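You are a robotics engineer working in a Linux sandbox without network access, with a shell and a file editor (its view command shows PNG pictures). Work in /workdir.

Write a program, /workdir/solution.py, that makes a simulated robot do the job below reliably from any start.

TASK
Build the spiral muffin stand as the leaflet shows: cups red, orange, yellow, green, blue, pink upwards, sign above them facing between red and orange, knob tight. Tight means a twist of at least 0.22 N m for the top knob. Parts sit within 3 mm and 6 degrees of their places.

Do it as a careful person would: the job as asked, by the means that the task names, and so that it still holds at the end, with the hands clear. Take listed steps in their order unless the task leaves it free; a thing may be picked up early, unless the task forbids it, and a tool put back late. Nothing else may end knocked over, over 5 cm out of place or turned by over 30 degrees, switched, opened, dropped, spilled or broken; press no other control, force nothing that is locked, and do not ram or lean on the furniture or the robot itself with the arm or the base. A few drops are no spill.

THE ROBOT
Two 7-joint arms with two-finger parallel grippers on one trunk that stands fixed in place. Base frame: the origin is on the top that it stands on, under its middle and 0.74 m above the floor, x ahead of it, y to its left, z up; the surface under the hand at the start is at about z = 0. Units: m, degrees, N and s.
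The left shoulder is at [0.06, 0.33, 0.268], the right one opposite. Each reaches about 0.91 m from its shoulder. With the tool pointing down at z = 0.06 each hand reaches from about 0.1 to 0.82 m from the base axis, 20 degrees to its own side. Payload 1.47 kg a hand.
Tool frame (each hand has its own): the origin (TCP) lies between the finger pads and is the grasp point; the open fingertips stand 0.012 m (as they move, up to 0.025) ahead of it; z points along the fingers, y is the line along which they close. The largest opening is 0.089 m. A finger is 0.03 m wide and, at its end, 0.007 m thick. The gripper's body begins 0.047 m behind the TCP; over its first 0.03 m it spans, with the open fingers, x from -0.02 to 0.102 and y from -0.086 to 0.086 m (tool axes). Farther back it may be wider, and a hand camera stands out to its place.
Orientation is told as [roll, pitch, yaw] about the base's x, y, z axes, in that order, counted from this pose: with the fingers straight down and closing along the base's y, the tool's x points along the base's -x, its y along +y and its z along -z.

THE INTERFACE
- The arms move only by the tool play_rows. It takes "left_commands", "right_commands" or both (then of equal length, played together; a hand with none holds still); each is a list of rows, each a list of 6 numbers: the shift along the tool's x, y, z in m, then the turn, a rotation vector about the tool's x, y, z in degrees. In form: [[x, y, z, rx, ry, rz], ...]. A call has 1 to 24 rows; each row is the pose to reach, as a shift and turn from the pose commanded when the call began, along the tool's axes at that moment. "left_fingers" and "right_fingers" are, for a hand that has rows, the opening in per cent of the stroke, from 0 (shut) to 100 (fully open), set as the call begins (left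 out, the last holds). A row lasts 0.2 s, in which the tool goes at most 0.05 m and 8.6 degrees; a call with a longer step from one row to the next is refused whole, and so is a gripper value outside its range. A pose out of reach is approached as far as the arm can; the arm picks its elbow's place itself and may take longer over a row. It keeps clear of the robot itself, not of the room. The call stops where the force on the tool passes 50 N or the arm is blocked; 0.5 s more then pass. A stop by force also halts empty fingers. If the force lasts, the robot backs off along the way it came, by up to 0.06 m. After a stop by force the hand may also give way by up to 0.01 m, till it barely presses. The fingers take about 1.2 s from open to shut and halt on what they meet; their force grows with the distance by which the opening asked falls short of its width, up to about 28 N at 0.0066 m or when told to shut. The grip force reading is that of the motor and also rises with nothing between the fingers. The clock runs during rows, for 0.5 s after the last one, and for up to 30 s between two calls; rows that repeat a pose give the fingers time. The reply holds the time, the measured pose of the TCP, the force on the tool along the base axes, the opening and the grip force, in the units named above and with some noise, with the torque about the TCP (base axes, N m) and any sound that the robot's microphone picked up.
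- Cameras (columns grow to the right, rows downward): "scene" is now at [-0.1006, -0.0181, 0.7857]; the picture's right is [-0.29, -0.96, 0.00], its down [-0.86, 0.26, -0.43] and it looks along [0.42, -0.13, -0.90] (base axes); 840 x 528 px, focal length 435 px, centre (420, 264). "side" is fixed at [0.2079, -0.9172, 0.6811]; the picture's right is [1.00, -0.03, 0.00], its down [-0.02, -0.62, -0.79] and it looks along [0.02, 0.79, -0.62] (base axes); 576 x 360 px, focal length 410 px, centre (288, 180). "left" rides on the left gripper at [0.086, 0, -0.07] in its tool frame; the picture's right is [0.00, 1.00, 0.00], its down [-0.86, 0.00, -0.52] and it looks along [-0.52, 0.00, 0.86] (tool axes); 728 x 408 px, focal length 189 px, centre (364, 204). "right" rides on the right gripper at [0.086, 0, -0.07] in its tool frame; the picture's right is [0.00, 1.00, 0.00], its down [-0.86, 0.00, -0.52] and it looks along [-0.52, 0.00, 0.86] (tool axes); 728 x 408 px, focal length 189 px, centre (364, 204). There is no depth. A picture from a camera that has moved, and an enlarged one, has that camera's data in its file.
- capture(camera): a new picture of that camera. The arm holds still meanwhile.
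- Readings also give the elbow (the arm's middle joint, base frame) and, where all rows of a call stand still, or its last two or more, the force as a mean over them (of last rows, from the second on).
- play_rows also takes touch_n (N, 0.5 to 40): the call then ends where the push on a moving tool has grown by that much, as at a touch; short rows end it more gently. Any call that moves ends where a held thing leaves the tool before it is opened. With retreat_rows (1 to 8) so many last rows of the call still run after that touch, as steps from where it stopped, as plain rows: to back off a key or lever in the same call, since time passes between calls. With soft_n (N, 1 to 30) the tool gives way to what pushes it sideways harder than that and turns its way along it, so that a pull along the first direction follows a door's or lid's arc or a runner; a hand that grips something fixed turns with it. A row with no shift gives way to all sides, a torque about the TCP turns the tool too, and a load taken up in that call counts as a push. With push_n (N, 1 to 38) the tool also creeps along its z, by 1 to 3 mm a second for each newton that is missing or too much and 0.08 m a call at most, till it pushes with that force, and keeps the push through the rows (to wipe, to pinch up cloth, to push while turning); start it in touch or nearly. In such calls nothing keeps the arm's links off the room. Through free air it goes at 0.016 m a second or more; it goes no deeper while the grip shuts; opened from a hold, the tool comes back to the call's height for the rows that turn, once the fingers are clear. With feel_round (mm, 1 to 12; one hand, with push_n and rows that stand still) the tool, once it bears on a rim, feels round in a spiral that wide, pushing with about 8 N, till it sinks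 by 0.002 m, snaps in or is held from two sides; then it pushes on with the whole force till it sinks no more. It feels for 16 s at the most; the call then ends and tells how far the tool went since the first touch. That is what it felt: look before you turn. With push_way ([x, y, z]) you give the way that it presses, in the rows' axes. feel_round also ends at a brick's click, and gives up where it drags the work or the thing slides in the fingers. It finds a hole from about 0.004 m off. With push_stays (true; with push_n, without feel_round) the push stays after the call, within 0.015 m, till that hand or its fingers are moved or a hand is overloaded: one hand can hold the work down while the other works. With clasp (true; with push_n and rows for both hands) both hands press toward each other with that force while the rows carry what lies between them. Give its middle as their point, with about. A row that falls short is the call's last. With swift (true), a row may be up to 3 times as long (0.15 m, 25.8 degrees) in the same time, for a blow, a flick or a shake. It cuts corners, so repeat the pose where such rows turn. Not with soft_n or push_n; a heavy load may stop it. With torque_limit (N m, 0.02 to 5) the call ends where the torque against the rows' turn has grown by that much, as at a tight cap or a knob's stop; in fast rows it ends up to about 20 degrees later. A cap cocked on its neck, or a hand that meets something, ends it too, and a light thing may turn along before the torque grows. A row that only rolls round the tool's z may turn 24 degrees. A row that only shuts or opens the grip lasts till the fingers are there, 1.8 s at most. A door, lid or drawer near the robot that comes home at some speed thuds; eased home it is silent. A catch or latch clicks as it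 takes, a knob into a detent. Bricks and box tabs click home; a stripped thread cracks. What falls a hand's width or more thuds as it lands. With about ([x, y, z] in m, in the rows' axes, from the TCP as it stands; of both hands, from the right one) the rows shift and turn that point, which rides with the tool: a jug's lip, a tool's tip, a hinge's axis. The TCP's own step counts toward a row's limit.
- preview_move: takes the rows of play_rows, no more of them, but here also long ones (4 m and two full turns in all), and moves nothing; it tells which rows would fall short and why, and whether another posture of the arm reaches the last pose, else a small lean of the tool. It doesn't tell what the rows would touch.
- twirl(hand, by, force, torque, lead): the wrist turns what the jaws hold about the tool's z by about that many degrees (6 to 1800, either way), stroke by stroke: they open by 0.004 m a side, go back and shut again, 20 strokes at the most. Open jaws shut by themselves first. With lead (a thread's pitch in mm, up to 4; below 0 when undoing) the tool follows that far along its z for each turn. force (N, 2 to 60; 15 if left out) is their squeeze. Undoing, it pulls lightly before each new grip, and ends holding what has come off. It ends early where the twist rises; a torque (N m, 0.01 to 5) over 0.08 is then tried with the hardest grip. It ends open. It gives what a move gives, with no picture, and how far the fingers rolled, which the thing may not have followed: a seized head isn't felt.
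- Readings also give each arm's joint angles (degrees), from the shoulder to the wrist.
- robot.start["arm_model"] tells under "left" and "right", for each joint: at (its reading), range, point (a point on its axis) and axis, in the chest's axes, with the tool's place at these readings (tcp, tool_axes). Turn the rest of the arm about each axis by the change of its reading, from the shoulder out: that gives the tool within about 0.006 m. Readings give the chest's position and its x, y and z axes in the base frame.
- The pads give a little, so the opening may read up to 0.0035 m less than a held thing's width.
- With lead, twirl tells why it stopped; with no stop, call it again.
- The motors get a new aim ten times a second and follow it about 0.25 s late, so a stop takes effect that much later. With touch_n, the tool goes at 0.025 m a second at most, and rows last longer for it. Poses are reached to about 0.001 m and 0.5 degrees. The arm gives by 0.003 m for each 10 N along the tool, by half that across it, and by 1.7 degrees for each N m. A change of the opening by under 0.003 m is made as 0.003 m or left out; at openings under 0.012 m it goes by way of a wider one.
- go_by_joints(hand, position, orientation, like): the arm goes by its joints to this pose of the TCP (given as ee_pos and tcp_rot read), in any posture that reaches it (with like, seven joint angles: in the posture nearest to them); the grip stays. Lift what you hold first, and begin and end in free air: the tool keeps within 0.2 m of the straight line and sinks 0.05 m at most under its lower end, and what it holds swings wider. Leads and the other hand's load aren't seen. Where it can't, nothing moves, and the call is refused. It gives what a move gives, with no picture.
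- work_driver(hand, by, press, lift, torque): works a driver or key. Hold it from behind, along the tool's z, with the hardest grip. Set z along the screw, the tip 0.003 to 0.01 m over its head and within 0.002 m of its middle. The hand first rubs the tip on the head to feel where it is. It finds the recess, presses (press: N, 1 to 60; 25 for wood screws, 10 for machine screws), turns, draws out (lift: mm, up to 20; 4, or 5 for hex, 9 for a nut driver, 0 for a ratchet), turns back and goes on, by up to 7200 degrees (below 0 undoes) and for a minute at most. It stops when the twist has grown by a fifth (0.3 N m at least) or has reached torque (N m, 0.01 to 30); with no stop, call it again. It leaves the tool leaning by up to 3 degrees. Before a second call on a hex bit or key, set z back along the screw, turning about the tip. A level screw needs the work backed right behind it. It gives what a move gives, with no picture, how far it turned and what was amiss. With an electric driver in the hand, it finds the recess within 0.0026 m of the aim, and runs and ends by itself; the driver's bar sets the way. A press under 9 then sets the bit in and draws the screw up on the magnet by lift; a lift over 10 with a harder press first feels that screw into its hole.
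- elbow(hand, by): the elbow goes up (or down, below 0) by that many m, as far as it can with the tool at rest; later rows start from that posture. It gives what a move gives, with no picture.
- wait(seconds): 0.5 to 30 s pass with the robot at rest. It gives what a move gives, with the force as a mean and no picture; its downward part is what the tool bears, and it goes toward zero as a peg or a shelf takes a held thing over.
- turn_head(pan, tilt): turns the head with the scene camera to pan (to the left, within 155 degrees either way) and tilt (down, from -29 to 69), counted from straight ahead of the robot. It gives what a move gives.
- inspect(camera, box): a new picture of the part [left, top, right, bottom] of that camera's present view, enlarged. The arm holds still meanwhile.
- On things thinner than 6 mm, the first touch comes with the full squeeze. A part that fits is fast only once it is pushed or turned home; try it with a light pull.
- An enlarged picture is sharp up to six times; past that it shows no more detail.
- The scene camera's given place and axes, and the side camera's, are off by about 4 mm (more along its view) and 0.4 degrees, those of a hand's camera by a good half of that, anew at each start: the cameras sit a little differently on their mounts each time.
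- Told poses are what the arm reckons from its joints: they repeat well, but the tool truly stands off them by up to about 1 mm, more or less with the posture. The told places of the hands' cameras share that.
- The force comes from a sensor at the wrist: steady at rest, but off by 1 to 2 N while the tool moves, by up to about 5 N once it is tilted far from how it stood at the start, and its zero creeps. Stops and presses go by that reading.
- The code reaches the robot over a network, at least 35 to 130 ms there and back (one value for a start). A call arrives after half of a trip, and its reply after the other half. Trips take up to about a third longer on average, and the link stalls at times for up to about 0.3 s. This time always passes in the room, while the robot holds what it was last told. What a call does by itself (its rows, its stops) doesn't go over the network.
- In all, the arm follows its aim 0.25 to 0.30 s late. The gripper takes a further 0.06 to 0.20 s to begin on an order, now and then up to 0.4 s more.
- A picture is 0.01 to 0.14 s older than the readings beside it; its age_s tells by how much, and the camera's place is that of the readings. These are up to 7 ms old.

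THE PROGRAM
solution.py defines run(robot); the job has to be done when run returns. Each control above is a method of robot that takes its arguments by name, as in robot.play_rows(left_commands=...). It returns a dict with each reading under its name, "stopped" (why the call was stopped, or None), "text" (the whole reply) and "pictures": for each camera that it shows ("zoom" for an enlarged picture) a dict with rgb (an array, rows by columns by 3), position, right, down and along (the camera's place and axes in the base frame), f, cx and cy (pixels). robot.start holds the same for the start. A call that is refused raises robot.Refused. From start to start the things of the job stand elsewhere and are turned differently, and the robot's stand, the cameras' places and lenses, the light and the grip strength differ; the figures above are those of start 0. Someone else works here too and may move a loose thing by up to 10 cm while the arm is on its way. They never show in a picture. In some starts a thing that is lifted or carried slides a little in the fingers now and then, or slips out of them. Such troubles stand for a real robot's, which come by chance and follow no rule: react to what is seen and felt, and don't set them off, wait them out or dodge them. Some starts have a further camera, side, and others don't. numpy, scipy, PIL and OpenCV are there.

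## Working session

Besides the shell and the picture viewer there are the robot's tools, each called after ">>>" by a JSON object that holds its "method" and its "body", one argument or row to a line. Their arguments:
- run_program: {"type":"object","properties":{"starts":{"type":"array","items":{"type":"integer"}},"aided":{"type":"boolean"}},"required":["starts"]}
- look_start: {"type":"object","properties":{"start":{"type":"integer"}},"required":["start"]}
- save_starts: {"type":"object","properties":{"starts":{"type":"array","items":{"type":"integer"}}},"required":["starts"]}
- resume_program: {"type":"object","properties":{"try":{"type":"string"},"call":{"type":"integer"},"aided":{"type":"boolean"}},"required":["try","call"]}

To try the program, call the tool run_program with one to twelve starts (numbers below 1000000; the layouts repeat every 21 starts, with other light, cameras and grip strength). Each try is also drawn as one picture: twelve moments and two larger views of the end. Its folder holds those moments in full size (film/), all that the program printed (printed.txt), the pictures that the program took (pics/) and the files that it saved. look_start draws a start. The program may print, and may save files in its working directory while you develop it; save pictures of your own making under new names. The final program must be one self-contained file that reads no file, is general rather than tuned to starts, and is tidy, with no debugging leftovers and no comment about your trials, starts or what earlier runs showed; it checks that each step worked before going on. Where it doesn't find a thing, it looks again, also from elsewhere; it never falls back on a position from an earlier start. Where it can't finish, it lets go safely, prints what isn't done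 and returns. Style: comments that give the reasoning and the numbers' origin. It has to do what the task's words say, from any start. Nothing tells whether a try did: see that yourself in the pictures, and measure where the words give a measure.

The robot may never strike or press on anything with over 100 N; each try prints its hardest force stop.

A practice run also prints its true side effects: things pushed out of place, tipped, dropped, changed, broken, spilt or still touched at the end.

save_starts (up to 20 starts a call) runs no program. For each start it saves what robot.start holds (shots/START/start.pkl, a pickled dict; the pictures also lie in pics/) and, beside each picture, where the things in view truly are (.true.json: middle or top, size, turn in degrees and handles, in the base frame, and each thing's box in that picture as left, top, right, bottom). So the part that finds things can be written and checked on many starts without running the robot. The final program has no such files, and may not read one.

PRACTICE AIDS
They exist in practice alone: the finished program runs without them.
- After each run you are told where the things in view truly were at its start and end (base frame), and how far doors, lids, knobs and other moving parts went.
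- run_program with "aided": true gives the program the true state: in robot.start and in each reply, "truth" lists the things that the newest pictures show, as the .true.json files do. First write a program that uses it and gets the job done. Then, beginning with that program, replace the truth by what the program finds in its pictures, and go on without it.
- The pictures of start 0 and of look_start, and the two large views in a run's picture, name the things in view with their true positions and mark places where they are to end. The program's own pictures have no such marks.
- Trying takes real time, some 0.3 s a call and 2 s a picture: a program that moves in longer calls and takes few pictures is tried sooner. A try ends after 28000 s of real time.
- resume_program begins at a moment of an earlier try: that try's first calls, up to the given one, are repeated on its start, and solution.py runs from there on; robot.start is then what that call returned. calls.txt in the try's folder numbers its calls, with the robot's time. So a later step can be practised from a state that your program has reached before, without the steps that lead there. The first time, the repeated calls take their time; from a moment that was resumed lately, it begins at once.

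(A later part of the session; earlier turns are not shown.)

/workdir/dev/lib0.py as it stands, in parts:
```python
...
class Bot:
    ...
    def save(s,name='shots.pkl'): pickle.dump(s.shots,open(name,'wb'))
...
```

```bash
cd /workdir && cat src/h_eyes.py src/f_yfind.py
```

```text
# ---------------------------------------------------------------------------------------------
# Getting about and looking: one arm moves at a time, while the other rests out of the way.
# ---------------------------------------------------------------------------------------------
class Scout:
    def __init__(self, robot):
        self.rig = Rig(robot)
        self.room = Room(self.rig)
        self.stand = []  # the foot, its post, and what has been put on it
        self.todo = list(range(len(STEPS)))
        self.calibrated = set()  # the hands that have measured the stand where it now stands
        self.upset = set()  # the names of parts that may have fallen over
        self.refuted = []  # parts that did not lie as they were seen from afar
        self.wide_views = []
        self.watched = None  # the arms' joint angles at the last look at the stand

    def look(self, camera, points=None, margin=0.0, blockers=()):
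        """A picture that knows what the robot and these parts hide."""
        view = self.rig.photo(camera, points, margin)
        balls = [self.room.trunk]
        for hand in HANDS:
            links, own = self.room.body(hand, self.rig.joints(hand))
            balls += [links] if hand == camera else [links, own]
        balls = np.concatenate(balls)
        view.balls = balls[gap_to(view.pose[:3, 3], balls) > 0.02]
        view.blockers = [(part.kind.shape, part.pose) for part in blockers]
        if camera in HANDS:
            view.tool = self.rig.tool(camera)
            view.blockers.append((hand_shape(self.rig.opening(camera)), view.tool))
        return view

    def move_stand(self, pose):
        change = pose @ inverse(self.stand[0].pose)
        for part in self.stand:
            part.pose = change @ part.pose

    def find_stand(self, view):
        """Looks for the stand within 0.125 m of its place: it may be moved by 0.1 m, and the head's
        camera is good to about 12 mm. The stand scores 0.4 to 0.6. Any long straight edge, such as an
        arm's outline, could pass for the post, so the foot's rim has to be there too."""
        foot, unhindered, view = self.stand[0], copy.copy(view), copy.copy(view)
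        unhindered.balls, unhindered.blockers, view.balls = view.balls[:0], [], view.balls + (0, 0, 0, 0, 0, 0.006)
        shape = Group(self.stand, foot.pose)
        here = search(view, shape, [foot.pose], 0.012, 0.002)[0]
        pose = search(unhindered, shape, [foot.pose], 0.125, 0.003)[1]
        there, pose = search(view, shape, [pose], 0.004, 0.002)
        rim = search(view, FOOT.shape, [pose], 0.004, 0.002)[0]
        shown = len(view.edges(shape, pose)[0]) / max(len(unhindered.edges(shape, pose)[0]), 1)
        trace_watch(view, shape, foot.pose, pose, here, there, shown, rim)
        if there > max(0.33, here + 0.15) and rim > 0.3 and shown > 0.4 and apart(pose, foot.pose) > 0.012:
            self.move_stand(pose)
            self.calibrated.clear()
            raise Trouble("the stand has been moved")

    def watch_stand(self):
        """The stand is the one tall thing that someone may move, so the head looks for it before
        and after each swing of an arm."""
        joints = np.r_[self.rig.joints("left"), self.rig.joints("right")]
        if self.watched is None or np.abs(joints - self.watched).max() > 1:
            self.watched = joints
            self.find_stand(self.look("scene"))

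    def travel(self, hand, joints, load=None):
        self.watch_stand()
        self.rest(OTHER[hand])
        self.follow_route(hand, joints, load)
        self.watch_stand()

    def follow_route(self, hand, joints, load=None):
        """Where the robot refuses a swing, or takes up another posture than was asked, the way is
        planned anew from there with a wider berth. At the goal any posture will do."""
        rig, berth, goal = self.rig, 0.01, self.rig.arms[hand].frames(joints)[0, 7]
        for _ in range(6):
            route = self.room.now().route(hand, rig.joints(hand), joints, rig.opening(hand), load, berth)
            trace("route", hand, None if route is None else route.round().astype(int).tolist())
            if route is not None:
                if all(rig.swing(hand, *ends) for ends in zip(route, route[1:])) or alike(rig.tool(hand), goal, 0.005):
                    return
                berth += 0.005
        raise NoWay(f"the {hand} arm found no free way")

    def rest(self, hand):
        if not alike(self.rig.tool(hand), self.rig.arms[hand].frames(self.room.rests[hand])[0, 7], 0.02):
            self.follow_route(hand, self.room.rests[hand])

    def choose_rests(self, shunned=None):
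        """Each arm rests folded upright, swivelled as far as it can from the middle and the stand,
        or with its shoulder as far as it can from the shunned part."""
        self.room.rests = dict(self.room.rests)
        for hand, arm in self.rig.arms.items():
            joints = np.array([(swivel, -20, 0, 55, 0, 145, 0) for swivel in np.arange(-150.0, 151, 15)])
            frames = arm.frames(joints)
            balls = arm.balls(frames)[:, arm.links > 0, :2]
            off_stand = np.linalg.norm(balls - self.stand[0].pose[:2, 3], axis=2)
            space = np.minimum(off_stand, np.abs(balls[..., 1]) + 0.1).min(1)
            if shunned:
                space = 0.3 * space + np.linalg.norm(balls - shunned.pose[:2, 3], axis=2).min(1)
            clear = np.minimum(self.room.hand_gaps(hand, frames[:, 7], STROKE, None)[0],
                               self.room.link_gaps(hand, joints, STROKE)[0])
            sector = np.cumsum(clear < 0.03)  # it can't swivel past something that is in its way
            space += sector == sector[np.abs(joints[:, 0] - self.rig.joints(hand)[0]).argmin()]
            space += 100 * clear.clip(None, 0.03) - np.abs(joints[:, 0]) / 10000
            self.room.rests[hand] = joints[space.argmax()]

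    def place_camera(self, hand, eyes, axes):
        """Brings the hand's camera to whichever of these places, each with its tool axes, is easiest."""
        tools = np.array([pose_of(eye - turned @ EYE, turned) for eye, turned in zip(eyes, axes)])
        costs, entries = self.room.visits(hand, tools, 0.0, self.rig.opening(hand))
        costs += np.abs(entries - self.rig.joints(hand)).sum(1) / 1000
        for best in np.argsort(costs)[:min(3, np.isfinite(costs).sum())]:
            with contextlib.suppress(NoWay):
                self.travel(hand, entries[best])
                return True
        return False

    def first_look(self):
        """Finds the foot and all that is tall before the arms swing anywhere. The hands start above
        the post's height; they go higher still and tip their cameras towards the far side. While
        something is missing, the head and the hands turn to either side and look again."""
        rig, (pan, tilt), names = self.rig, self.rig.state["head pan, tilt"], ["foot", "red tin", "green tin"]
        for aside in (0, 25, -25):
            for hand in HANDS:
                x, y, z = rig.tool(hand)[:3, 3]
                rig.glide(hand, pose_of((min(x, 0.36), y, max(z, 0.42)), tool_axes(aside, -20)))
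            if aside:
                rig.call("turn_head", pan=pan + aside, tilt=tilt)
            self.wide_views += [self.look(camera) for camera in (*HANDS, "scene")]
            found = take_stock(self.wide_views, names)
            if len(found) == len(names):
                break
        if aside:
            rig.call("turn_head", pan=pan, tilt=tilt)
        for foot in (part for part in found if part.kind is FOOT):
            self.stand = [foot, Part("post", POST, foot.pose)]
        if not self.stand:
            raise Trouble("the foot is not to be seen")
        self.room.parts = found + self.stand[1:]
        self.room.set_clutter(map_clutter(self.wide_views, found))

    def calibrate(self, hand):
        """Looks at the post from three sides, from above and from close by. Only the right mount of
        the camera makes the views agree: the near tip tells its shift, and the far foot its turn."""
        foot, far, near = self.stand[0], [], []
        towards = np.degrees(np.arctan2(*(foot.pose[:2, 3] - self.rig.arms[hand].shoulder[:2])[::-1]))
        # The hand's tilt, the camera's distance and height, and the height and radius of what it shows.
        shots = (far, 0, 0.09, 0.39, 0.17, 0.085), (near, 30, 0.11, 0.34, 0.22, 0.03)
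        for side in (-100, 0, 100):
            ways = towards + side + np.array([0, -15, 15, -30, 30, -45, 45])
            for views, tilt, back, up, height, radius in shots:
                axes = [tool_axes(way, tilt) for way in ways]
                if self.place_camera(hand, foot.pose[:3, 3] - back * heading(ways) + up * UP, axes):
                    if not far + near:  # an arm may have hidden it from the head
                        self.find_stand(self.look(hand))
                    views.append(self.look(hand, foot.pose[:3, 3] + height * UP, radius))
        if len(far) < 2:
            raise Trouble(f"the {hand} camera can't get round the post")
        pose, stand, upper = foot.pose, Group(self.stand, foot.pose), Group(self.stand[1:], foot.pose)
        mount_play = np.array([0.002, 0.002, 0.003, 0.2, 0.2, 0.2])  # as the robot's data tell
        for views, shape, reach in ((far, FOOT.shape, 0.012), (far, stand, 0.003),
                                    (far + near, stand, 0.003), (far + near, stand, 0.0015)):
            pose, change = refine(views, shape, pose, on_table(POST, 0.01, 5), reach, mount_play)
            for view in far + near:
                view.pose = view.pose @ nudge(change)
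            if shape is FOOT.shape:  # the round foot does not tell how the post's flats stand
                pose = max((pose @ upright(0, 0, 0, angle) for angle in range(-30, 30, 3)),
                           key=lambda guess: sum(search(view, upper, [guess], 0.003, 0.0007)[0] for view in far + near))
        supports = [support(view, stand, pose) for view in views]
        trace("calibrate", hand, pose, np.array(supports), change_of(inverse(far[0].told) @ far[0].pose))
        trace_fit("calibrate", views, stand, pose)
        if np.median(supports) < 0.5:
            raise Trouble("the views of the post do not agree")
        self.rig.mounts[hand] = change_of(inverse(far[0].told) @ far[0].pose)
        self.move_stand(pose)
        self.calibrated.add(hand)

    def survey(self, names):
        """Finds the named parts from half a metre up: over both halves of the table, which lie between
        the tins, and from further places for as long as one is missing. It may then have fallen over."""
        tins = [part for part in self.room.parts if part.kind is TIN]
        middle = np.mean([tin.pose[1, 3] for tin in tins]) if len(tins) == 2 else 0.0
        places = [(0.27, 0.22), (0.27, -0.22), (0.1, -0.45), (0.1, 0.45), (0.1, 0.15), (0.1, -0.15),
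                  (0.45, -0.2), (0.45, 0.2), (0.3, 0.5), (0.3, -0.5)]
        axes = [tool_axes(yaw, -15) for yaw in (0, 20, -20, 160, 180, 200)]
        views, found, mapping = [], [], len(self.stand) == 2
        for count in range(len(places)):
            # A missing part is likeliest to be near where it was last seen.
            lost = [part.pose[:2, 3] - (0, middle) for part in self.room.parts
                    if part.name in names and part not in self.stand
                    and all(other.name != part.name or apart(other.pose, part.pose) > 0.02 for other in found)]
            if lost and count >= 2:
                places.sort(key=lambda place: np.linalg.norm(np.subtract(lost, place), axis=1).min())
            x, y = places.pop(0)
            eye = np.array([x, middle + y, 0.52])
            hand = HANDS[int((y if count < 2 else eye[1]) < 0)]
            if hand not in self.calibrated:
                self.calibrate(hand)
            if self.place_camera(hand, [eye] * len(axes), axes):
                views.append(self.look(hand, eye * (1, 1, 0), 0.29, self.stand[1:]))
                if mapping and count < 2:
                    self.wide_views.append(self.look(hand))
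            if count:
                found = take_stock(views, names, self.upset, self.refuted)
                if len(found) == len(names):
                    break
        else:
            self.upset |= {name for name in names if names.count(name) > sum(part.name == name for part in found)}
            found = take_stock(views, names, self.upset, self.refuted)
        self.room.parts = tins + self.stand + found
        trace_stock(found, names, views)
        if mapping:
            self.room.set_clutter(map_clutter(self.wide_views, self.room.parts))


def search(view, shape, poses, reach, step, plane=np.eye(3)[:2]):
    """Shifts each pose within reach along the plane's two axes. Gives the one at which the
    shape's edges lie best on the picture's, after its score, which runs up to 1."""
    shrink = int(max(1, round(view.scale(poses[0][:3, 3]) * step / 1.5)))
    field = view.field(shrink)
    steps = np.linspace(-reach, reach, 2 * int(reach / step) + 1)
    shifts = np.array(list(itertools.product(steps, steps)))
    shifts = np.unique(shifts[np.hypot(*shifts.T) < reach + step] @ plane, axis=0)
    best = 0.0, poses[0]
    for pose in poses:
        points, _, normals = view.edges(shape, pose)
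        if len(points) >= 20:
            keep = np.linspace(0, len(points) - 1, min(len(points), 200)).astype(int)
            (cos, sin), pixels = normals[keep].T, view.project(apply(pose, points[keep]) + shifts[:, None])
            scores = (sample(field, pixels / shrink) * np.c_[cos ** 2 - sin ** 2, 2 * cos * sin]).sum(2).mean(1)
            best = max(best, (scores.max(), shifted(pose, shifts[scores.argmax()])), key=lambda pair: pair[0])
    return best


def refine(views, shape, pose, play, reach=0.002, mount_play=np.zeros(6)):
    """Fits a shape to the edges in the views. play tells how far its shift and turn may be off
    (0 keeps one as it is), mount_play the same for the camera's mount. Gives the pose and the
    change of the mount."""
    play, change = np.r_[play, mount_play], np.zeros(12)
    free = np.flatnonzero(play)

    def relative(view, change):
        return inverse(view.pose @ nudge(change[6:])) @ pose @ nudge(change[:6])

    for narrowing in (1, 1, 0.6, 0.35, 0.2, 0.1, 0.1):
        normal, pull = np.eye(len(free)), -change[free] / play[free]
        for view in views:
            points, pixels, normals = view.edges(shape, view.pose @ relative(view, change))
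            if not len(points):
                continue
            window = max(3, int(narrowing * reach * view.scale(apply(pose, points.mean(0)))))
            offsets, slopes = view.match(pixels, normals, window)
            moved = [view.pixels(apply(relative(view, change + 0.01 * step), points)) for step in np.diag(play)[free]]
            rates = 100 * ((np.array(moved) - pixels) * normals).sum(2).T
            # Faint and far-off edges count little. Neighbours along an edge err together, so
            # each counts as good to 3 pixels only.
            weights = slopes ** 2 / (slopes ** 2 + 0.03 ** 2) / (1 + (offsets / (0.35 * window)) ** 2) / 3 ** 2
            normal += rates.T @ (weights[:, None] * rates)
            pull += rates.T @ (weights * offsets)
        change[free] += play[free] * np.linalg.solve(normal, pull)
    return pose @ nudge(change[:6]), change[6:]


def support(view, shape, pose):
    """The share of a shape's edges that the picture has too, within 0.2 mm or two pixels. A true
    fit gets 0.5 to 1; bare wood gives about 0.15."""
    points, pixels, normals = view.edges(shape, pose)
    if len(points) < 10:
        return 0.0
    window = max(3, int(0.0003 * view.scale(apply(pose, points.mean(0)))))
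    offsets, slopes = view.match(pixels, normals, window)
    return np.mean((slopes > 0.015) & (np.abs(offsets) < 0.6 * window))


def fit_held(view, shape, frame, kind):
    """Fits a load in the tool's frame; frame is where it was gripped, with z upwards. Between the
    pads it can slide, and an arm's weight can swing it far round. Gives the score and the pose. A
    freer fit always scores a little higher, so it has to win by a margin."""
    play, plane = np.array([0.004, 0.001, 0.004, 1, 5, 3 * bool(kind.period)]), frame[:3, :3:2].T
    swings = range(-32, 33, 2) if kind in (ARM, ARM_END) else (0,)
    pivots = [frame @ pose_of(axes=turn("y", angle)) for angle in swings]
    tries = [(frame, play * (0.12, 0.5, 0.12, 0.1, 0.06, 0.1), 0.0), (frame, play, 0.06),
             (search(view, shape, pivots, 0.012, 0.0006, plane)[1], play, 0.1)]
    poses = [(refine([view], shape, start, freedom)[0], margin) for start, freedom, margin in tries]
    return max(((support(view, shape, pose) - margin, pose) for pose, margin in poses), key=lambda fit: fit[0])


def on_table(kind, shift, angle):
    """The play of a thing that stands flat."""
    return np.array([shift, shift, 0, 0, 0, angle if kind.period else 0])


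def fit_lying(view, part, reach):
    """Fits a part on the table in a close view; gives the score and the pose. Its height is left a
    little free: a hand may stand 1.5 mm off its told height, which a slanting view makes into 3 mm."""
    kind = part.kind
    turns = np.arange(-30, 30, 4) if kind.period == 60 and reach > 0.005 else (-4, 0, 4) if kind.period else (0,)
    pose = search(view, kind.shape, [part.pose @ upright(0, 0, 0, angle) for angle in turns], reach, 0.001)[1]
    pose = refine([view], kind.shape, pose, on_table(kind, 0.003, 5) + (0, 0, 0.001, 0, 0, 0))[0]
    return support(view, kind.shape, pose), pose


def paints_of(name):
    """The materials that a thing shows. Glare makes dark things look paler, and brass mirrors the red tin."""
    special = {"foot": ("grey", "cream", "black"), "arm": ("cream",), "sign": ("black", "grey")}
    return special.get(name, (name.split()[0],) if name.split()[0] in COLOURS else ("yellow", "orange", "red"))


RING = heading(np.arange(0, 360, 30.0))


@functools.cache
def probes_of(kind):
    """Points on a kind's top, or inside a fallen one, and points on the table 9 mm outside it."""
    tops = np.concatenate([RING * 0.7 * r + (x, y, h) for x, y, r, h in kind.bulk]) / 1000
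    tops = tops[kind.shape.hides(tops * (1, 1, 0), 10 * UP)]  # the bulk is wider than a thin plate
    if kind.fallen:
        tops = apply(kind.fallen.pose, probes_of(kind.fallen.kind)[0] * (1, 1, 0.6))
    margin = np.concatenate([RING * (r + 9) + (x, y, 0) for x, y, r, _ in kind.bulk]) / 1000
    return tops, margin[gap_to(margin[:, None], Part("", kind, np.eye(4)).solids()).min(1) > 0.007]


def likeness(view, part):
    """How well a view bears out a part on the table: its edges lie on the picture's, it has its
    colour, and bare table lies round it. True parts score 0.6 to 0.95."""
    kind, pose, (tops, margin) = part.kind, part.pose, probes_of(part.kind)
    margin = apply(pose, margin[~kind.shape.hides(margin, apply(inverse(pose), view.pose[:3, 3]))])
    bare = view.painted(["wood"], margin[view.sees(margin)])
    coloured = view.painted(paints_of(part.name), apply(pose, tops))
    shares = coloured.mean(), bare.sum() / (len(bare) + 1), view.shows(part)
    score = search(view, kind.shape, [pose], 0, 0.0015)[0] * np.prod(np.minimum(1, np.divide(shares, (0.6, 0.65, 0.8))))
    if kind in (THICK, THIN, KNOB, ARM):
        # A hole, a third darker than its rim or more, tells a collar from the knob and a hub from a peg.
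        rings = view.project(apply(pose, np.multiply.outer((0.003, 0.0115), RING) + kind.height * UP))
        middle, rim = np.median(sample(view.colours, rings)[..., 0], 1)
        score *= 1 if (rim - middle > 0.2) == (kind is not KNOB) else 0.5
    return score


def spot(view, name, kind):
    """All on the table that might be the named thing, as (score, part). Patches of its colour
    propose places, and its edges settle them."""
    paints, cell, found = paints_of(name), 0.003, []
    radius, (tops, margin) = kind.bulk[0][2] / 1000, probes_of(kind)
    grid = np.moveaxis(np.mgrid[-0.1:0.8:cell, -0.95:0.95:cell, 0:1], 0, -1)[:, :, 0]
    patch = np.float32(ndimage.binary_fill_holes(view.painted(paints, grid + 0.7 * kind.height * UP)))
    patch = cv2.GaussianBlur(patch, (0, 0), 0.6 * radius / cell)
    around = cv2.GaussianBlur(view.painted(["wood"], grid), (0, 0), (radius + 0.015) / cell)
    seeds = grid[(patch == ndimage.maximum_filter(patch, int(radius / cell))) & (patch > 0.3) & (around > 0.25)]
    turns = np.arange(0, kind.period or 1, 6.0 if kind.period > 60 else 20.0)
    shifts = (np.zeros(3), *(0.006 * RING[::2]))  # a patch's middle is not quite the thing's
    for seed in seeds[view.sees(seeds + kind.height * UP)]:
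        poses = np.array([upright(*seed, yaw) for yaw in turns])
        probes = carry(poses, tops)
        seen = view.sees(probes.reshape(-1, 3)).reshape(len(poses), -1)  # what stands in front may have its colour
        shares = np.max([(view.painted(paints, probes + shift) * seen).mean(1)
                         * view.painted(["wood"], carry(poses, margin) + shift).mean(1) for shift in shifts], 0)
        if shares.max() > 0.2:
            score, pose = search(view, kind.shape, poses[shares > shares.max() - 0.2], 0.008 + 0.3 * radius, 0.0015)
            if score > 0.25:
                part = Part(name, kind, refine([view], kind.shape, pose, on_table(kind, 0.005, 10), 0.004)[0])
                found.append((likeness(view, part), part))
    return found


def overlap(one, other):
    return gap_to(one.solids()[:, None, :3], other.solids()).min() < 0.002


def agreement(one, other):
    """1 if two sightings tell the same, within the 15 mm and 20 degrees that a far view is good for;
    a half if they differ just in the way that a long thing points."""
    if one.kind.shape is not other.kind.shape or apart(one.pose, other.pose) > 0.015:
        return 0
    turned = one.kind.period > 60 and abs(wrap(yaw_of(one.pose) - yaw_of(other.pose), one.kind.period)) > 20
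    return 0.5 if turned else 1


def take_stock(views, names, upset=(), refuted=()):
    """Finds the named things (a name may repeat) on the table; those not seen are left out. The
    upset ones may have fallen over. All views that show a place vote on it, and the likeliest
    thing takes it. A sighting that a closer look has refuted comes later in line, and so does a
    fallen one: from above, an upright arm passes for an overturned one, with up to 0.1 more."""
    ranked, found, names = [], [], list(names)
    sought = [(name, KIT[name]) for name in sorted(set(names))]
    sought += [(name, fallen) for name, kind in sought if name in upset for fallen in FALLEN.get(kind, ())]
    for thing in sought:
        for view in views:
            if thing not in view.sightings:
                view.sightings[thing] = spot(view, *thing)
        sightings = [view.sightings[thing] for view in views]
        for score, part in itertools.chain(*sightings):
            votes = [max([vote * agreement(part, other) for vote, other in seen], default=0)
                     for view, seen in zip(views, sightings) if view.shows(part) > 0.8]
            doubts = sum(agreement(part, old) == 1 for old in refuted)
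            if (score := np.mean(votes + [score])) > 0.45:
                ranked.append((score - 0.3 * doubts - 0.15 * bool(part.kind.fallen), part))
    ranked = [part for _, part in sorted(ranked, key=lambda pair: -pair[0])]
    for part in ranked:
        if part.name in names and not any(overlap(part, other) for other in found):
            part.rivals = tuple(other for other in ranked
                                if other.name == part.name and other.kind is not part.kind and overlap(part, other))
            found.append(part)
            names.remove(part.name)
    return found


def map_clutter(views, parts):
    """The heights of what is not known by its shape: wherever no view shows bare table, the leaflet
    may stand. A wall runs right behind the table; at its ends the arms may overhang it by 0.2 m."""
    grid = np.moveaxis(np.mgrid[:CELLS[0], :CELLS[1], :1], 0, -1)[:, :, 0] * CELL + CORNER + (CELL / 2, CELL / 2, 0)
    bare, seen = np.zeros((2,) + CELLS[:2], bool)
    large = [(part.kind.shape, part.pose) for part in parts if part.kind in (TIN, FOOT)]
    for view in views:
        shown = view.sees(grid.reshape(-1, 3), large).reshape(seen.shape)
        bare |= ndimage.binary_opening(shown & (view.painted(["wood"], grid) > 0), np.ones((2, 2)))
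        seen |= shown
    for part in parts:
        bare |= gap_to(grid[:, :, None], part.solids()).min(2) < 0.015
    x, y = grid[:, 0, 0], grid[0, :, 1]
    along = y[bare[(x > 0) & (x < 0.5)].sum(0) > 15]  # the table: rows and columns with 0.15 m of wood
    depth = x[bare[:, (y > along[0]) & (y < along[-1])].sum(1) > 15][-1]
    on_it = (x > 0)[:, None] & (y > along[0] + 0.03) & (y < along[-1] - 0.03)
    covered = ndimage.binary_opening(seen & ~bare & on_it, np.ones((5, 5)))
    covered = ndimage.binary_closing(covered, np.ones((7, 7)))  # some print looks like wood
    # The leaflet faces the robot and leans back, rising by 1.9 in 1. It is mapped steeper than that,
    # but from its second cell on, so that the fingers may take a part that has rolled up to it.
    behind = CELL * (ndimage.maximum_filter1d(covered.cumsum(0), 7, axis=1) - 1)
    heights = covered * np.minimum(2.5 * behind, TALLEST)
    heights[x > depth] = heights[:, (y < along[0] - 0.2) | (y > along[-1] + 0.2)] = np.inf
    return heights
```

```bash
cd /workdir && python - <<'E'
from PIL import Image, ImageDraw
d='runs/054_start331/pics/'
names=['743','745','755','762','764','791','804','828','836','838','869','881','904','912','914','945','953','955','986','997']
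W=320
im=Image.new('RGB',(W*5,W*4))
for i,n in enumerate(names):
    a=Image.open(d+n+'_zoom.png').convert('RGB'); a.thumbnail((W,W))
    ImageDraw.Draw(a).text((4,4),n,fill=(255,255,0))
    im.paste(a,(W*(i%5),W*(i//5)))
im.save('/tmp/k331.png')
E
cat src/i_plan.py
```

```text
# ---------------------------------------------------------------------------------------------
# Planning: which hand takes which part with which grip.
# ---------------------------------------------------------------------------------------------
LIFT = 0.055  # the straight way over a part on the table: enough to clear the others
HOVER = POST_TIP + 0.06  # a part's underside comes to the stand at this height
CRAMPED = 4  # a visit costs about 1 with room all round, and this much with several gaps near their margins
SLANT = 38  # what goes far down the post is held at this tilt, so that the post passes the gripper's body


def leaflet():
    """The steps: each part's name and its pose on the foot, with x along the lowest arm."""
    arms = [upright(0, 0, FOOT_TOP + THICK.height + i * ARM.height, 60 * i) for i in range(6)]
    top = arms[-1][2, 3] + ARM.height
    return [("thick collar", upright(0, 0, FOOT_TOP, 0)), *(("arm", pose) for pose in arms),
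            *((colour + " cup", pose @ upright(PEG_OUT, 0, PEG_SEAT, 0)) for colour, pose in zip(COLOURS, arms)),
            ("sign", upright(0, 0, top, 30)), ("thin collar", upright(0, 0, top + SIGN.height, 0)),
            ("knob", upright(0, 0, top + SIGN.height + THIN.height, 0))]


STEPS = leaflet()
TURNS = {name: index for index, (name, _) in enumerate(STEPS)}  # the last step that needs each name
ONWARD, PLAIN, STEEP = range(3)  # a grip suits the part's next place, or the table only, or is a last resort


def upright_grips(kind):
    """An arm's bar must not point at the camera, and the sign is held across its face."""
    azimuths = {ARM: range(-150, 151, 10), ARM_END: (0, 180), SIGN: (90, 270)}.get(kind, range(0, 360, 15))
    tilts = {THICK: ((SLANT,), (0, 20, -20), (-40, -55)), ARM: ((SLANT,), (0, 20), (-20, -40, -55)),
             ARM_END: ((), (0, 10, -10), (30, -30)), CUP: ((0, 20, -20, 30, SLANT), (-SLANT,), (-55,)),
             SIGN: ((0, 15, -15, 30), (-30,), (SLANT, -45, -55)), THIN: ((0,), (15, -15, 30, -30), (SLANT, -55)),
             KNOB: ((0,), (20, -20, SLANT), (-40, -55))}[kind]
    return [((azimuth, tilt, use), grasp_of(kind, azimuth, tilt))
            for use in (ONWARD, PLAIN, STEEP) for tilt in tilts[use] for azimuth in azimuths]


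def fallen_grips(kind):
    """The fingers close along the line that it is rolled about; a round one may be rolled any way."""
    grips = []
    for tilt, azimuth in itertools.product(np.linspace(*TILTS, 11), range(0, 360, 180 if kind.period else 15)):
        own = azimuth if kind.period else 180 * (tilt < 0)
        if (grasp := fallen_grasp_of(kind, own, tilt)) is not None:
            grips.append(((azimuth, tilt, ONWARD), upright(0, 0, 0, azimuth - own) @ grasp))
    return grips


@functools.cache
def grips_of(kind):
    """The ways to hold a kind: rows of azimuth, tilt and use; the tool's poses; and the part's
    outline in the tool's frame."""
    grips, grasps = map(np.array, zip(*(fallen_grips if kind.fallen else upright_grips)(kind)))
    return grips, grasps, np.array([apply(inverse(grasp), kind.shape.points[::8]) for grasp in grasps])


def opening_for(kind):
    """8 mm to spare on either side: more than a part's place is off, and little enough for a crowded table."""
    return round(kind.width + 0.016, 3)


def stands_on_table(pose):
    return pose[2, 3] < FOOT_TOP / 2 or lean_of(pose) > 45


@dataclass
class Plan:
    cost: float
    hand: str
    part: Part
    kind: Kind  # tells how it is held
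    spin: float  # turns the part's frame, by one of its symmetries, to suit the grasp
    grasp: np.ndarray
    back: float  # the hand comes down this far beside the part
    fetch_joints: np.ndarray
    place_joints: np.ndarray
    target: np.ndarray
    rests: dict

    def landing(self):
        return backed(self.part.pose @ upright(0, 0, 0, self.spin) @ self.grasp, self.back)


@dataclass
class Access:
    """For each hand and grip: the cost of coming down to a part at this pose, and the joint angles to begin with."""
    kind: Kind
    pose: np.ndarray
    back: float
    rests: dict
    costs: np.ndarray
    joints: np.ndarray

    def __bool__(self):
        return bool(np.isfinite(self.costs).any())


def pair(part, fetching, placing, extra=0.0):
    """The easiest plan that joins these two accesses with one grip, or None."""
    kind, (grips, grasps, _) = fetching.kind, grips_of(fetching.kind)
    spins = grips[:, None, 0] - grips[:, 0]
    same = (grips[:, None, 1] == grips[:, 1]) & (spins % (kind.period or 1) == 0)
    awkward = np.where(same, np.abs(grips[:, 1]) / 100 + (grips[:, 2] == STEEP), np.inf)
    costs = fetching.costs[:, :, None] + placing.costs[:, None] + awkward
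    costs += np.abs(fetching.joints[:, :, None] - placing.joints[:, None]).sum(3) / 1000 + extra
    side, i, j = best = np.unravel_index(costs.argmin(), costs.shape)
    if np.isinf(costs[best]):
        return None
    return Plan(costs[best], HANDS[side], part, kind, spins[i, j], grasps[j], fetching.back,
                fetching.joints[side, i], placing.joints[side, j], placing.pose, fetching.rests)


def cheapest(plans):
    return min(filter(None, plans), key=lambda plan: plan.cost, default=None)


class Planner(Scout):
    @property
    def step(self):
        return min(self.todo, default=len(STEPS))

    @property
    def loose(self):
        return [part for part in self.room.parts if part.kind is not TIN and part not in self.stand]

    @contextlib.contextmanager
    def foreseen(self, count, gone=(), yaw=0):
        """Within this the room is as it will be after that many steps, without the parts that are gone."""
        real, frame = (self.room.parts, self.stand), self.stand[0].pose @ upright(0, 0, 0, yaw)
        coming = [Part(name, KIT[name], frame @ place)
                  for step, (name, place) in enumerate(STEPS[:count]) if step in self.todo]
        self.room.parts, self.stand = [part for part in real[0] if part not in gone] + coming, real[1] + coming
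        try:
            yield frame
        finally:
            self.room.parts, self.stand = real

    def bearers(self, pose):
        """What of the stand a part at that pose touches, or slides along."""
        if stands_on_table(pose):
            return []
        if apart(pose, self.stand[0].pose) < PEG_OUT / 2:
            return [self.stand[1], [part for part in self.stand if part.kind not in (CUP, POST)][-1]]
        arms = [part for part in self.stand if part.kind is ARM]
        return [min(arms, key=lambda arm: abs(arm.pose[2, 3] + PEG_SEAT - pose[2, 3]))]

    def access(self, kind, pose, spared=(), use=ONWARD, back=0.0):
        """Tries all grips, up to that use, in which the fingers close level and the hand's tilt is
        allowed. A hand that slides in from the side does so fingers first."""
        grips, grasps, loads = grips_of(kind)
        x, y, z = (pose @ grasps)[:, 2, :3].T  # how far the tool's axes point upwards
        tilts = np.degrees(np.arctan2(-x, -z)).round()
        tried = (grips[:, 2] <= use) & (np.abs(y) < 0.1) & (tilts >= TILTS[0]) & (tilts <= TILTS[1])
        tried &= tilts * back >= 0
        rise, spared = LIFT if stands_on_table(pose) else HOVER - pose[2, 3], [*spared, *self.bearers(pose)]
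        costs, joints = np.full((2, len(grips)), np.inf), np.zeros((2, len(grips), 7))
        for side, hand in enumerate(HANDS if tried.any() else ()):
            costs[side, tried], joints[side, tried] = self.room.visits(
                hand, pose @ grasps[tried], rise, opening_for(kind), loads[tried], spared, back)
        return Access(kind, pose, back, self.room.rests, costs, joints)

    def fetchings(self, part, use=PLAIN):
        """All accesses to a loose part. As a last resort it is drawn out sideways from under an overhang."""
        kinds, found = (ARM, ARM_END) if part.kind is ARM else (part.kind,), []
        for backs in ((0.0,), (0.04, -0.04), (0.08, -0.08))[:3 if use == STEEP else 1]:
            if all(fetching.costs.min() > CRAMPED for fetching in found):
                found += [self.access(kind, part.pose, [part], use, back) for kind in kinds for back in backs]
        return list(filter(None, found))

    def placings(self, kind, step, spared=()):
        """The accesses to where a part goes next: its place on the stand, or room to be set upright."""
        places = self.free_places(kind)[:60] @ kind.tipped if kind.fallen else [self.stand[0].pose @ STEPS[step][1]]
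        return list(itertools.islice(filter(None, (self.access(kind, place, spared) for place in places)), 12))

    def direct(self, parts, step):
        """The easiest way to take one of these like parts to its next place in one grip, or None."""
        placings = self.placings(parts[0].kind, step, parts[:len(parts) == 1])
        fetchings = [(part, self.access(part.kind, part.pose, [part])) for part in parts if placings]
        return cheapest(pair(*fetching, placing) for fetching in fetchings for placing in placings)

    def somehow(self, planning, parts, step):
        """Plans with the arms at their usual rests, and failing that with them turned away from a part."""
        for shunned in (None, *parts) if parts else ():
            self.choose_rests(shunned)
            plan = planning([shunned] if shunned else parts, step)
            if plan:
                return plan
        return None

    def cramped(self, parts, count, limit, gone=()):
        """Those of the parts that would cost more than the limit to take after that many steps."""
        self.choose_rests()
        found = []
        for part in (part for part in parts if apart(part.pose, self.stand[0].pose) < 0.3):
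            earlier = [other for other in self.loose if TURNS[other.name] < TURNS[part.name]]
            with self.foreseen(count, [*gone, *earlier]):
                if not any(fetching.costs.min() < limit for fetching in self.fetchings(part)):
                    found.append(part)
        return found

    def free_places(self, kind):
        """Poses on the table with room all round, the roomiest first, and those in front before those aside."""
        yaws = range(0, 360, 60 if kind.period > 60 or kind.fallen else 360)
        places = np.array([upright(x, y, 0, yaw) for x in np.arange(0.16, 0.58, 0.04)
                           for y in np.arange(-0.52, 0.53, 0.04) for yaw in yaws])
        solids, spiral = Part("", kind, np.eye(4)).solids(), (*self.stand[0].pose[:2, 3], 0, PEG_OUT + 0.06, 0, 0)
        around = np.r_[self.room.solids(), self.room.trunk, [spiral]] + (0, 0, 0, 0.03, 0.3, 0)  # 30 mm for a finger
        centres = carry(places, solids[:, :3])
        gaps = np.minimum(least_gap(centres, solids[:, 3], around), self.room.clutter_gap(centres, solids[:, 3] + 0.03))
        order = np.argsort(0.1 * np.hypot(places[:, 0, 3] - 0.33, places[:, 1, 3]) - gaps)
        return places[order[gaps[order] > -0.015]]

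    def detour(self, parts, step):
        """A plan that takes one of the parts to a place on the table from which it can go on at
        that step, or None."""
        kind, plans = parts[0].kind, []
        fetchings = [(part, fetching) for part in parts for fetching in self.fetchings(part, STEEP)]
        with self.foreseen(step, parts):
            placings = self.placings(kind, step)
        for count, place in enumerate(self.free_places(kind)[:150] if placings and fetchings else ()):
            with self.foreseen(step):
                again = self.access(kind, place)
            if onward := cheapest(pair(parts[0], again, placing) for placing in placings):
                downs = {held: self.access(held, place, use=STEEP) for held in {each.kind for _, each in fetchings}}
                plans += [pair(part, fetching, downs[fetching.kind], onward.cost) for part, fetching in fetchings]
            if any(plans) and count >= 10:
                break
        return cheapest(plans)

    def spiral_costs(self, yaw=0):
        """What it will cost to put on each cup that is still to come, and the sign."""
        costs = []
        for step, (name, place) in enumerate(STEPS):
            if step in self.todo and KIT[name] in (CUP, SIGN):
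                with self.foreseen(step, self.loose, yaw) as frame:
                    costs.append(min(self.access(KIT[name], frame @ place).costs.min(), 100))
        trace("spiral", yaw, np.round(costs, 1).tolist())
        return np.array(costs)

    def choose_spiral(self):
        """The lowest arm may point along any of the post's six flats. Takes the one that leaves the
        hands most room, and turns the foot's frame to it."""
        yaw = min(range(0, 360, 60), key=lambda yaw: (self.spiral_costs(yaw) ** 2).sum())
        self.move_stand(self.stand[0].pose @ upright(0, 0, 0, yaw))

    def roomier_place(self):
        """If a peg is too close to a column or anything else that is tall: a free pose for the foot,
        within 45 mm and 25 degrees of its own, that gives the pegs 10 mm more at least. Else None."""
        if TURNS["sign"] not in self.todo or self.spiral_costs().max() < 2.5:
            return None
        ways = [(0, 0, 0), *(reach * way for reach in (0.015, 0.03, 0.045) for way in RING)]
        poses = self.stand[0].pose @ np.array([upright(*way, yaw) for way in ways for yaw in (0, 12, -12, 25, -25)])
        columns = [(*arm.shoulder[:2], 0.15, 0.047, 0.16, 0) for arm in self.rig.arms.values()]
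        around = np.r_[self.room.solids(self.stand), self.room.trunk, columns]
        rims, pegs = carry(poses, np.array([0.01 * UP])), carry(poses, PEG_OUT * RING[::2] + 0.1 * UP)
        free = gap_to(rims, around).min(1) - FOOT.bulk[0][2] / 1000
        tall = around[around[:, 2] + around[:, 4] > 0.05]
        space = np.minimum(gap_to(pegs[:, :, None], tall).min((1, 2)), self.room.clutter_gap(pegs, 0.0))
        worth = space.clip(None, 0.09) + 0.3 * free.clip(None, 0.03)
        best = np.where(free > min(free[0] - 0.001, 0.01), worth, -1).argmax()
        trace("roomier", space[0], space[best], free[0], free[best], poses[best])
        return poses[best] if space[best] > space[0] + 0.01 else None

    def best_move(self):
        """The plan for the next part. What has fallen over is set upright first. Of the arms, those
        go first that the growing stand would shut in; any other part that it would shut in is moved
        out beforehand."""
        step, name = self.step, STEPS[self.step][0]
        for part in (part for part in self.loose if part.kind.fallen):
            if plan := self.somehow(self.direct, [part], step) or self.somehow(self.detour, [part], step):
                return plan
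        standing = [part for part in self.loose if not part.kind.fallen]
        parts = [part for part in standing if part.name == name]
        if all(part.name != name for part in self.loose):
            raise Trouble(f"the {name} is not to be seen")
        urgent = self.cramped(parts, TURNS[name], 2) if len(parts) > 1 else []
        plan = self.somehow(self.direct, urgent, step) or self.somehow(self.direct, parts, step)
        if plan:
            waiting = [part for part in standing if part is not plan.part]
            for part in self.cramped(waiting, step + 1, CRAMPED, [plan.part]):
                detour = self.somehow(self.detour, [part], step + 1 if part.kind is ARM else TURNS[part.name])
                if detour:
                    return detour
        plan = plan or self.somehow(self.detour, urgent, step) or self.somehow(self.detour, parts, step)
        if not plan:
            for poses in self.room.barred.values():
                poses.clear()  # what failed once is better than nothing
            # It may also lie in another way than it was seen from afar.
            self.refuted += [copy.copy(part) for part in self.loose if part.name == name and part.rivals]
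            raise Trouble(f"no hand can take the {name} to its place")
        return plan

    def next_move(self):
        """The best move for which the arm also finds a way with the part in its hand."""
        for _ in range(6):
            plan = self.best_move()
            room, load = copy.copy(self.room), apply(inverse(plan.grasp), plan.kind.shape.points[::8])
            room.parts, room.rests = [part for part in room.parts if part is not plan.part], plan.rests
            if room.route(plan.hand, plan.fetch_joints, plan.place_joints, opening_for(plan.kind), load) is not None:
                return plan
            self.room.barred[plan.hand].append(plan.landing())
        raise Trouble(f"no way was found for the {plan.part.name}")
```

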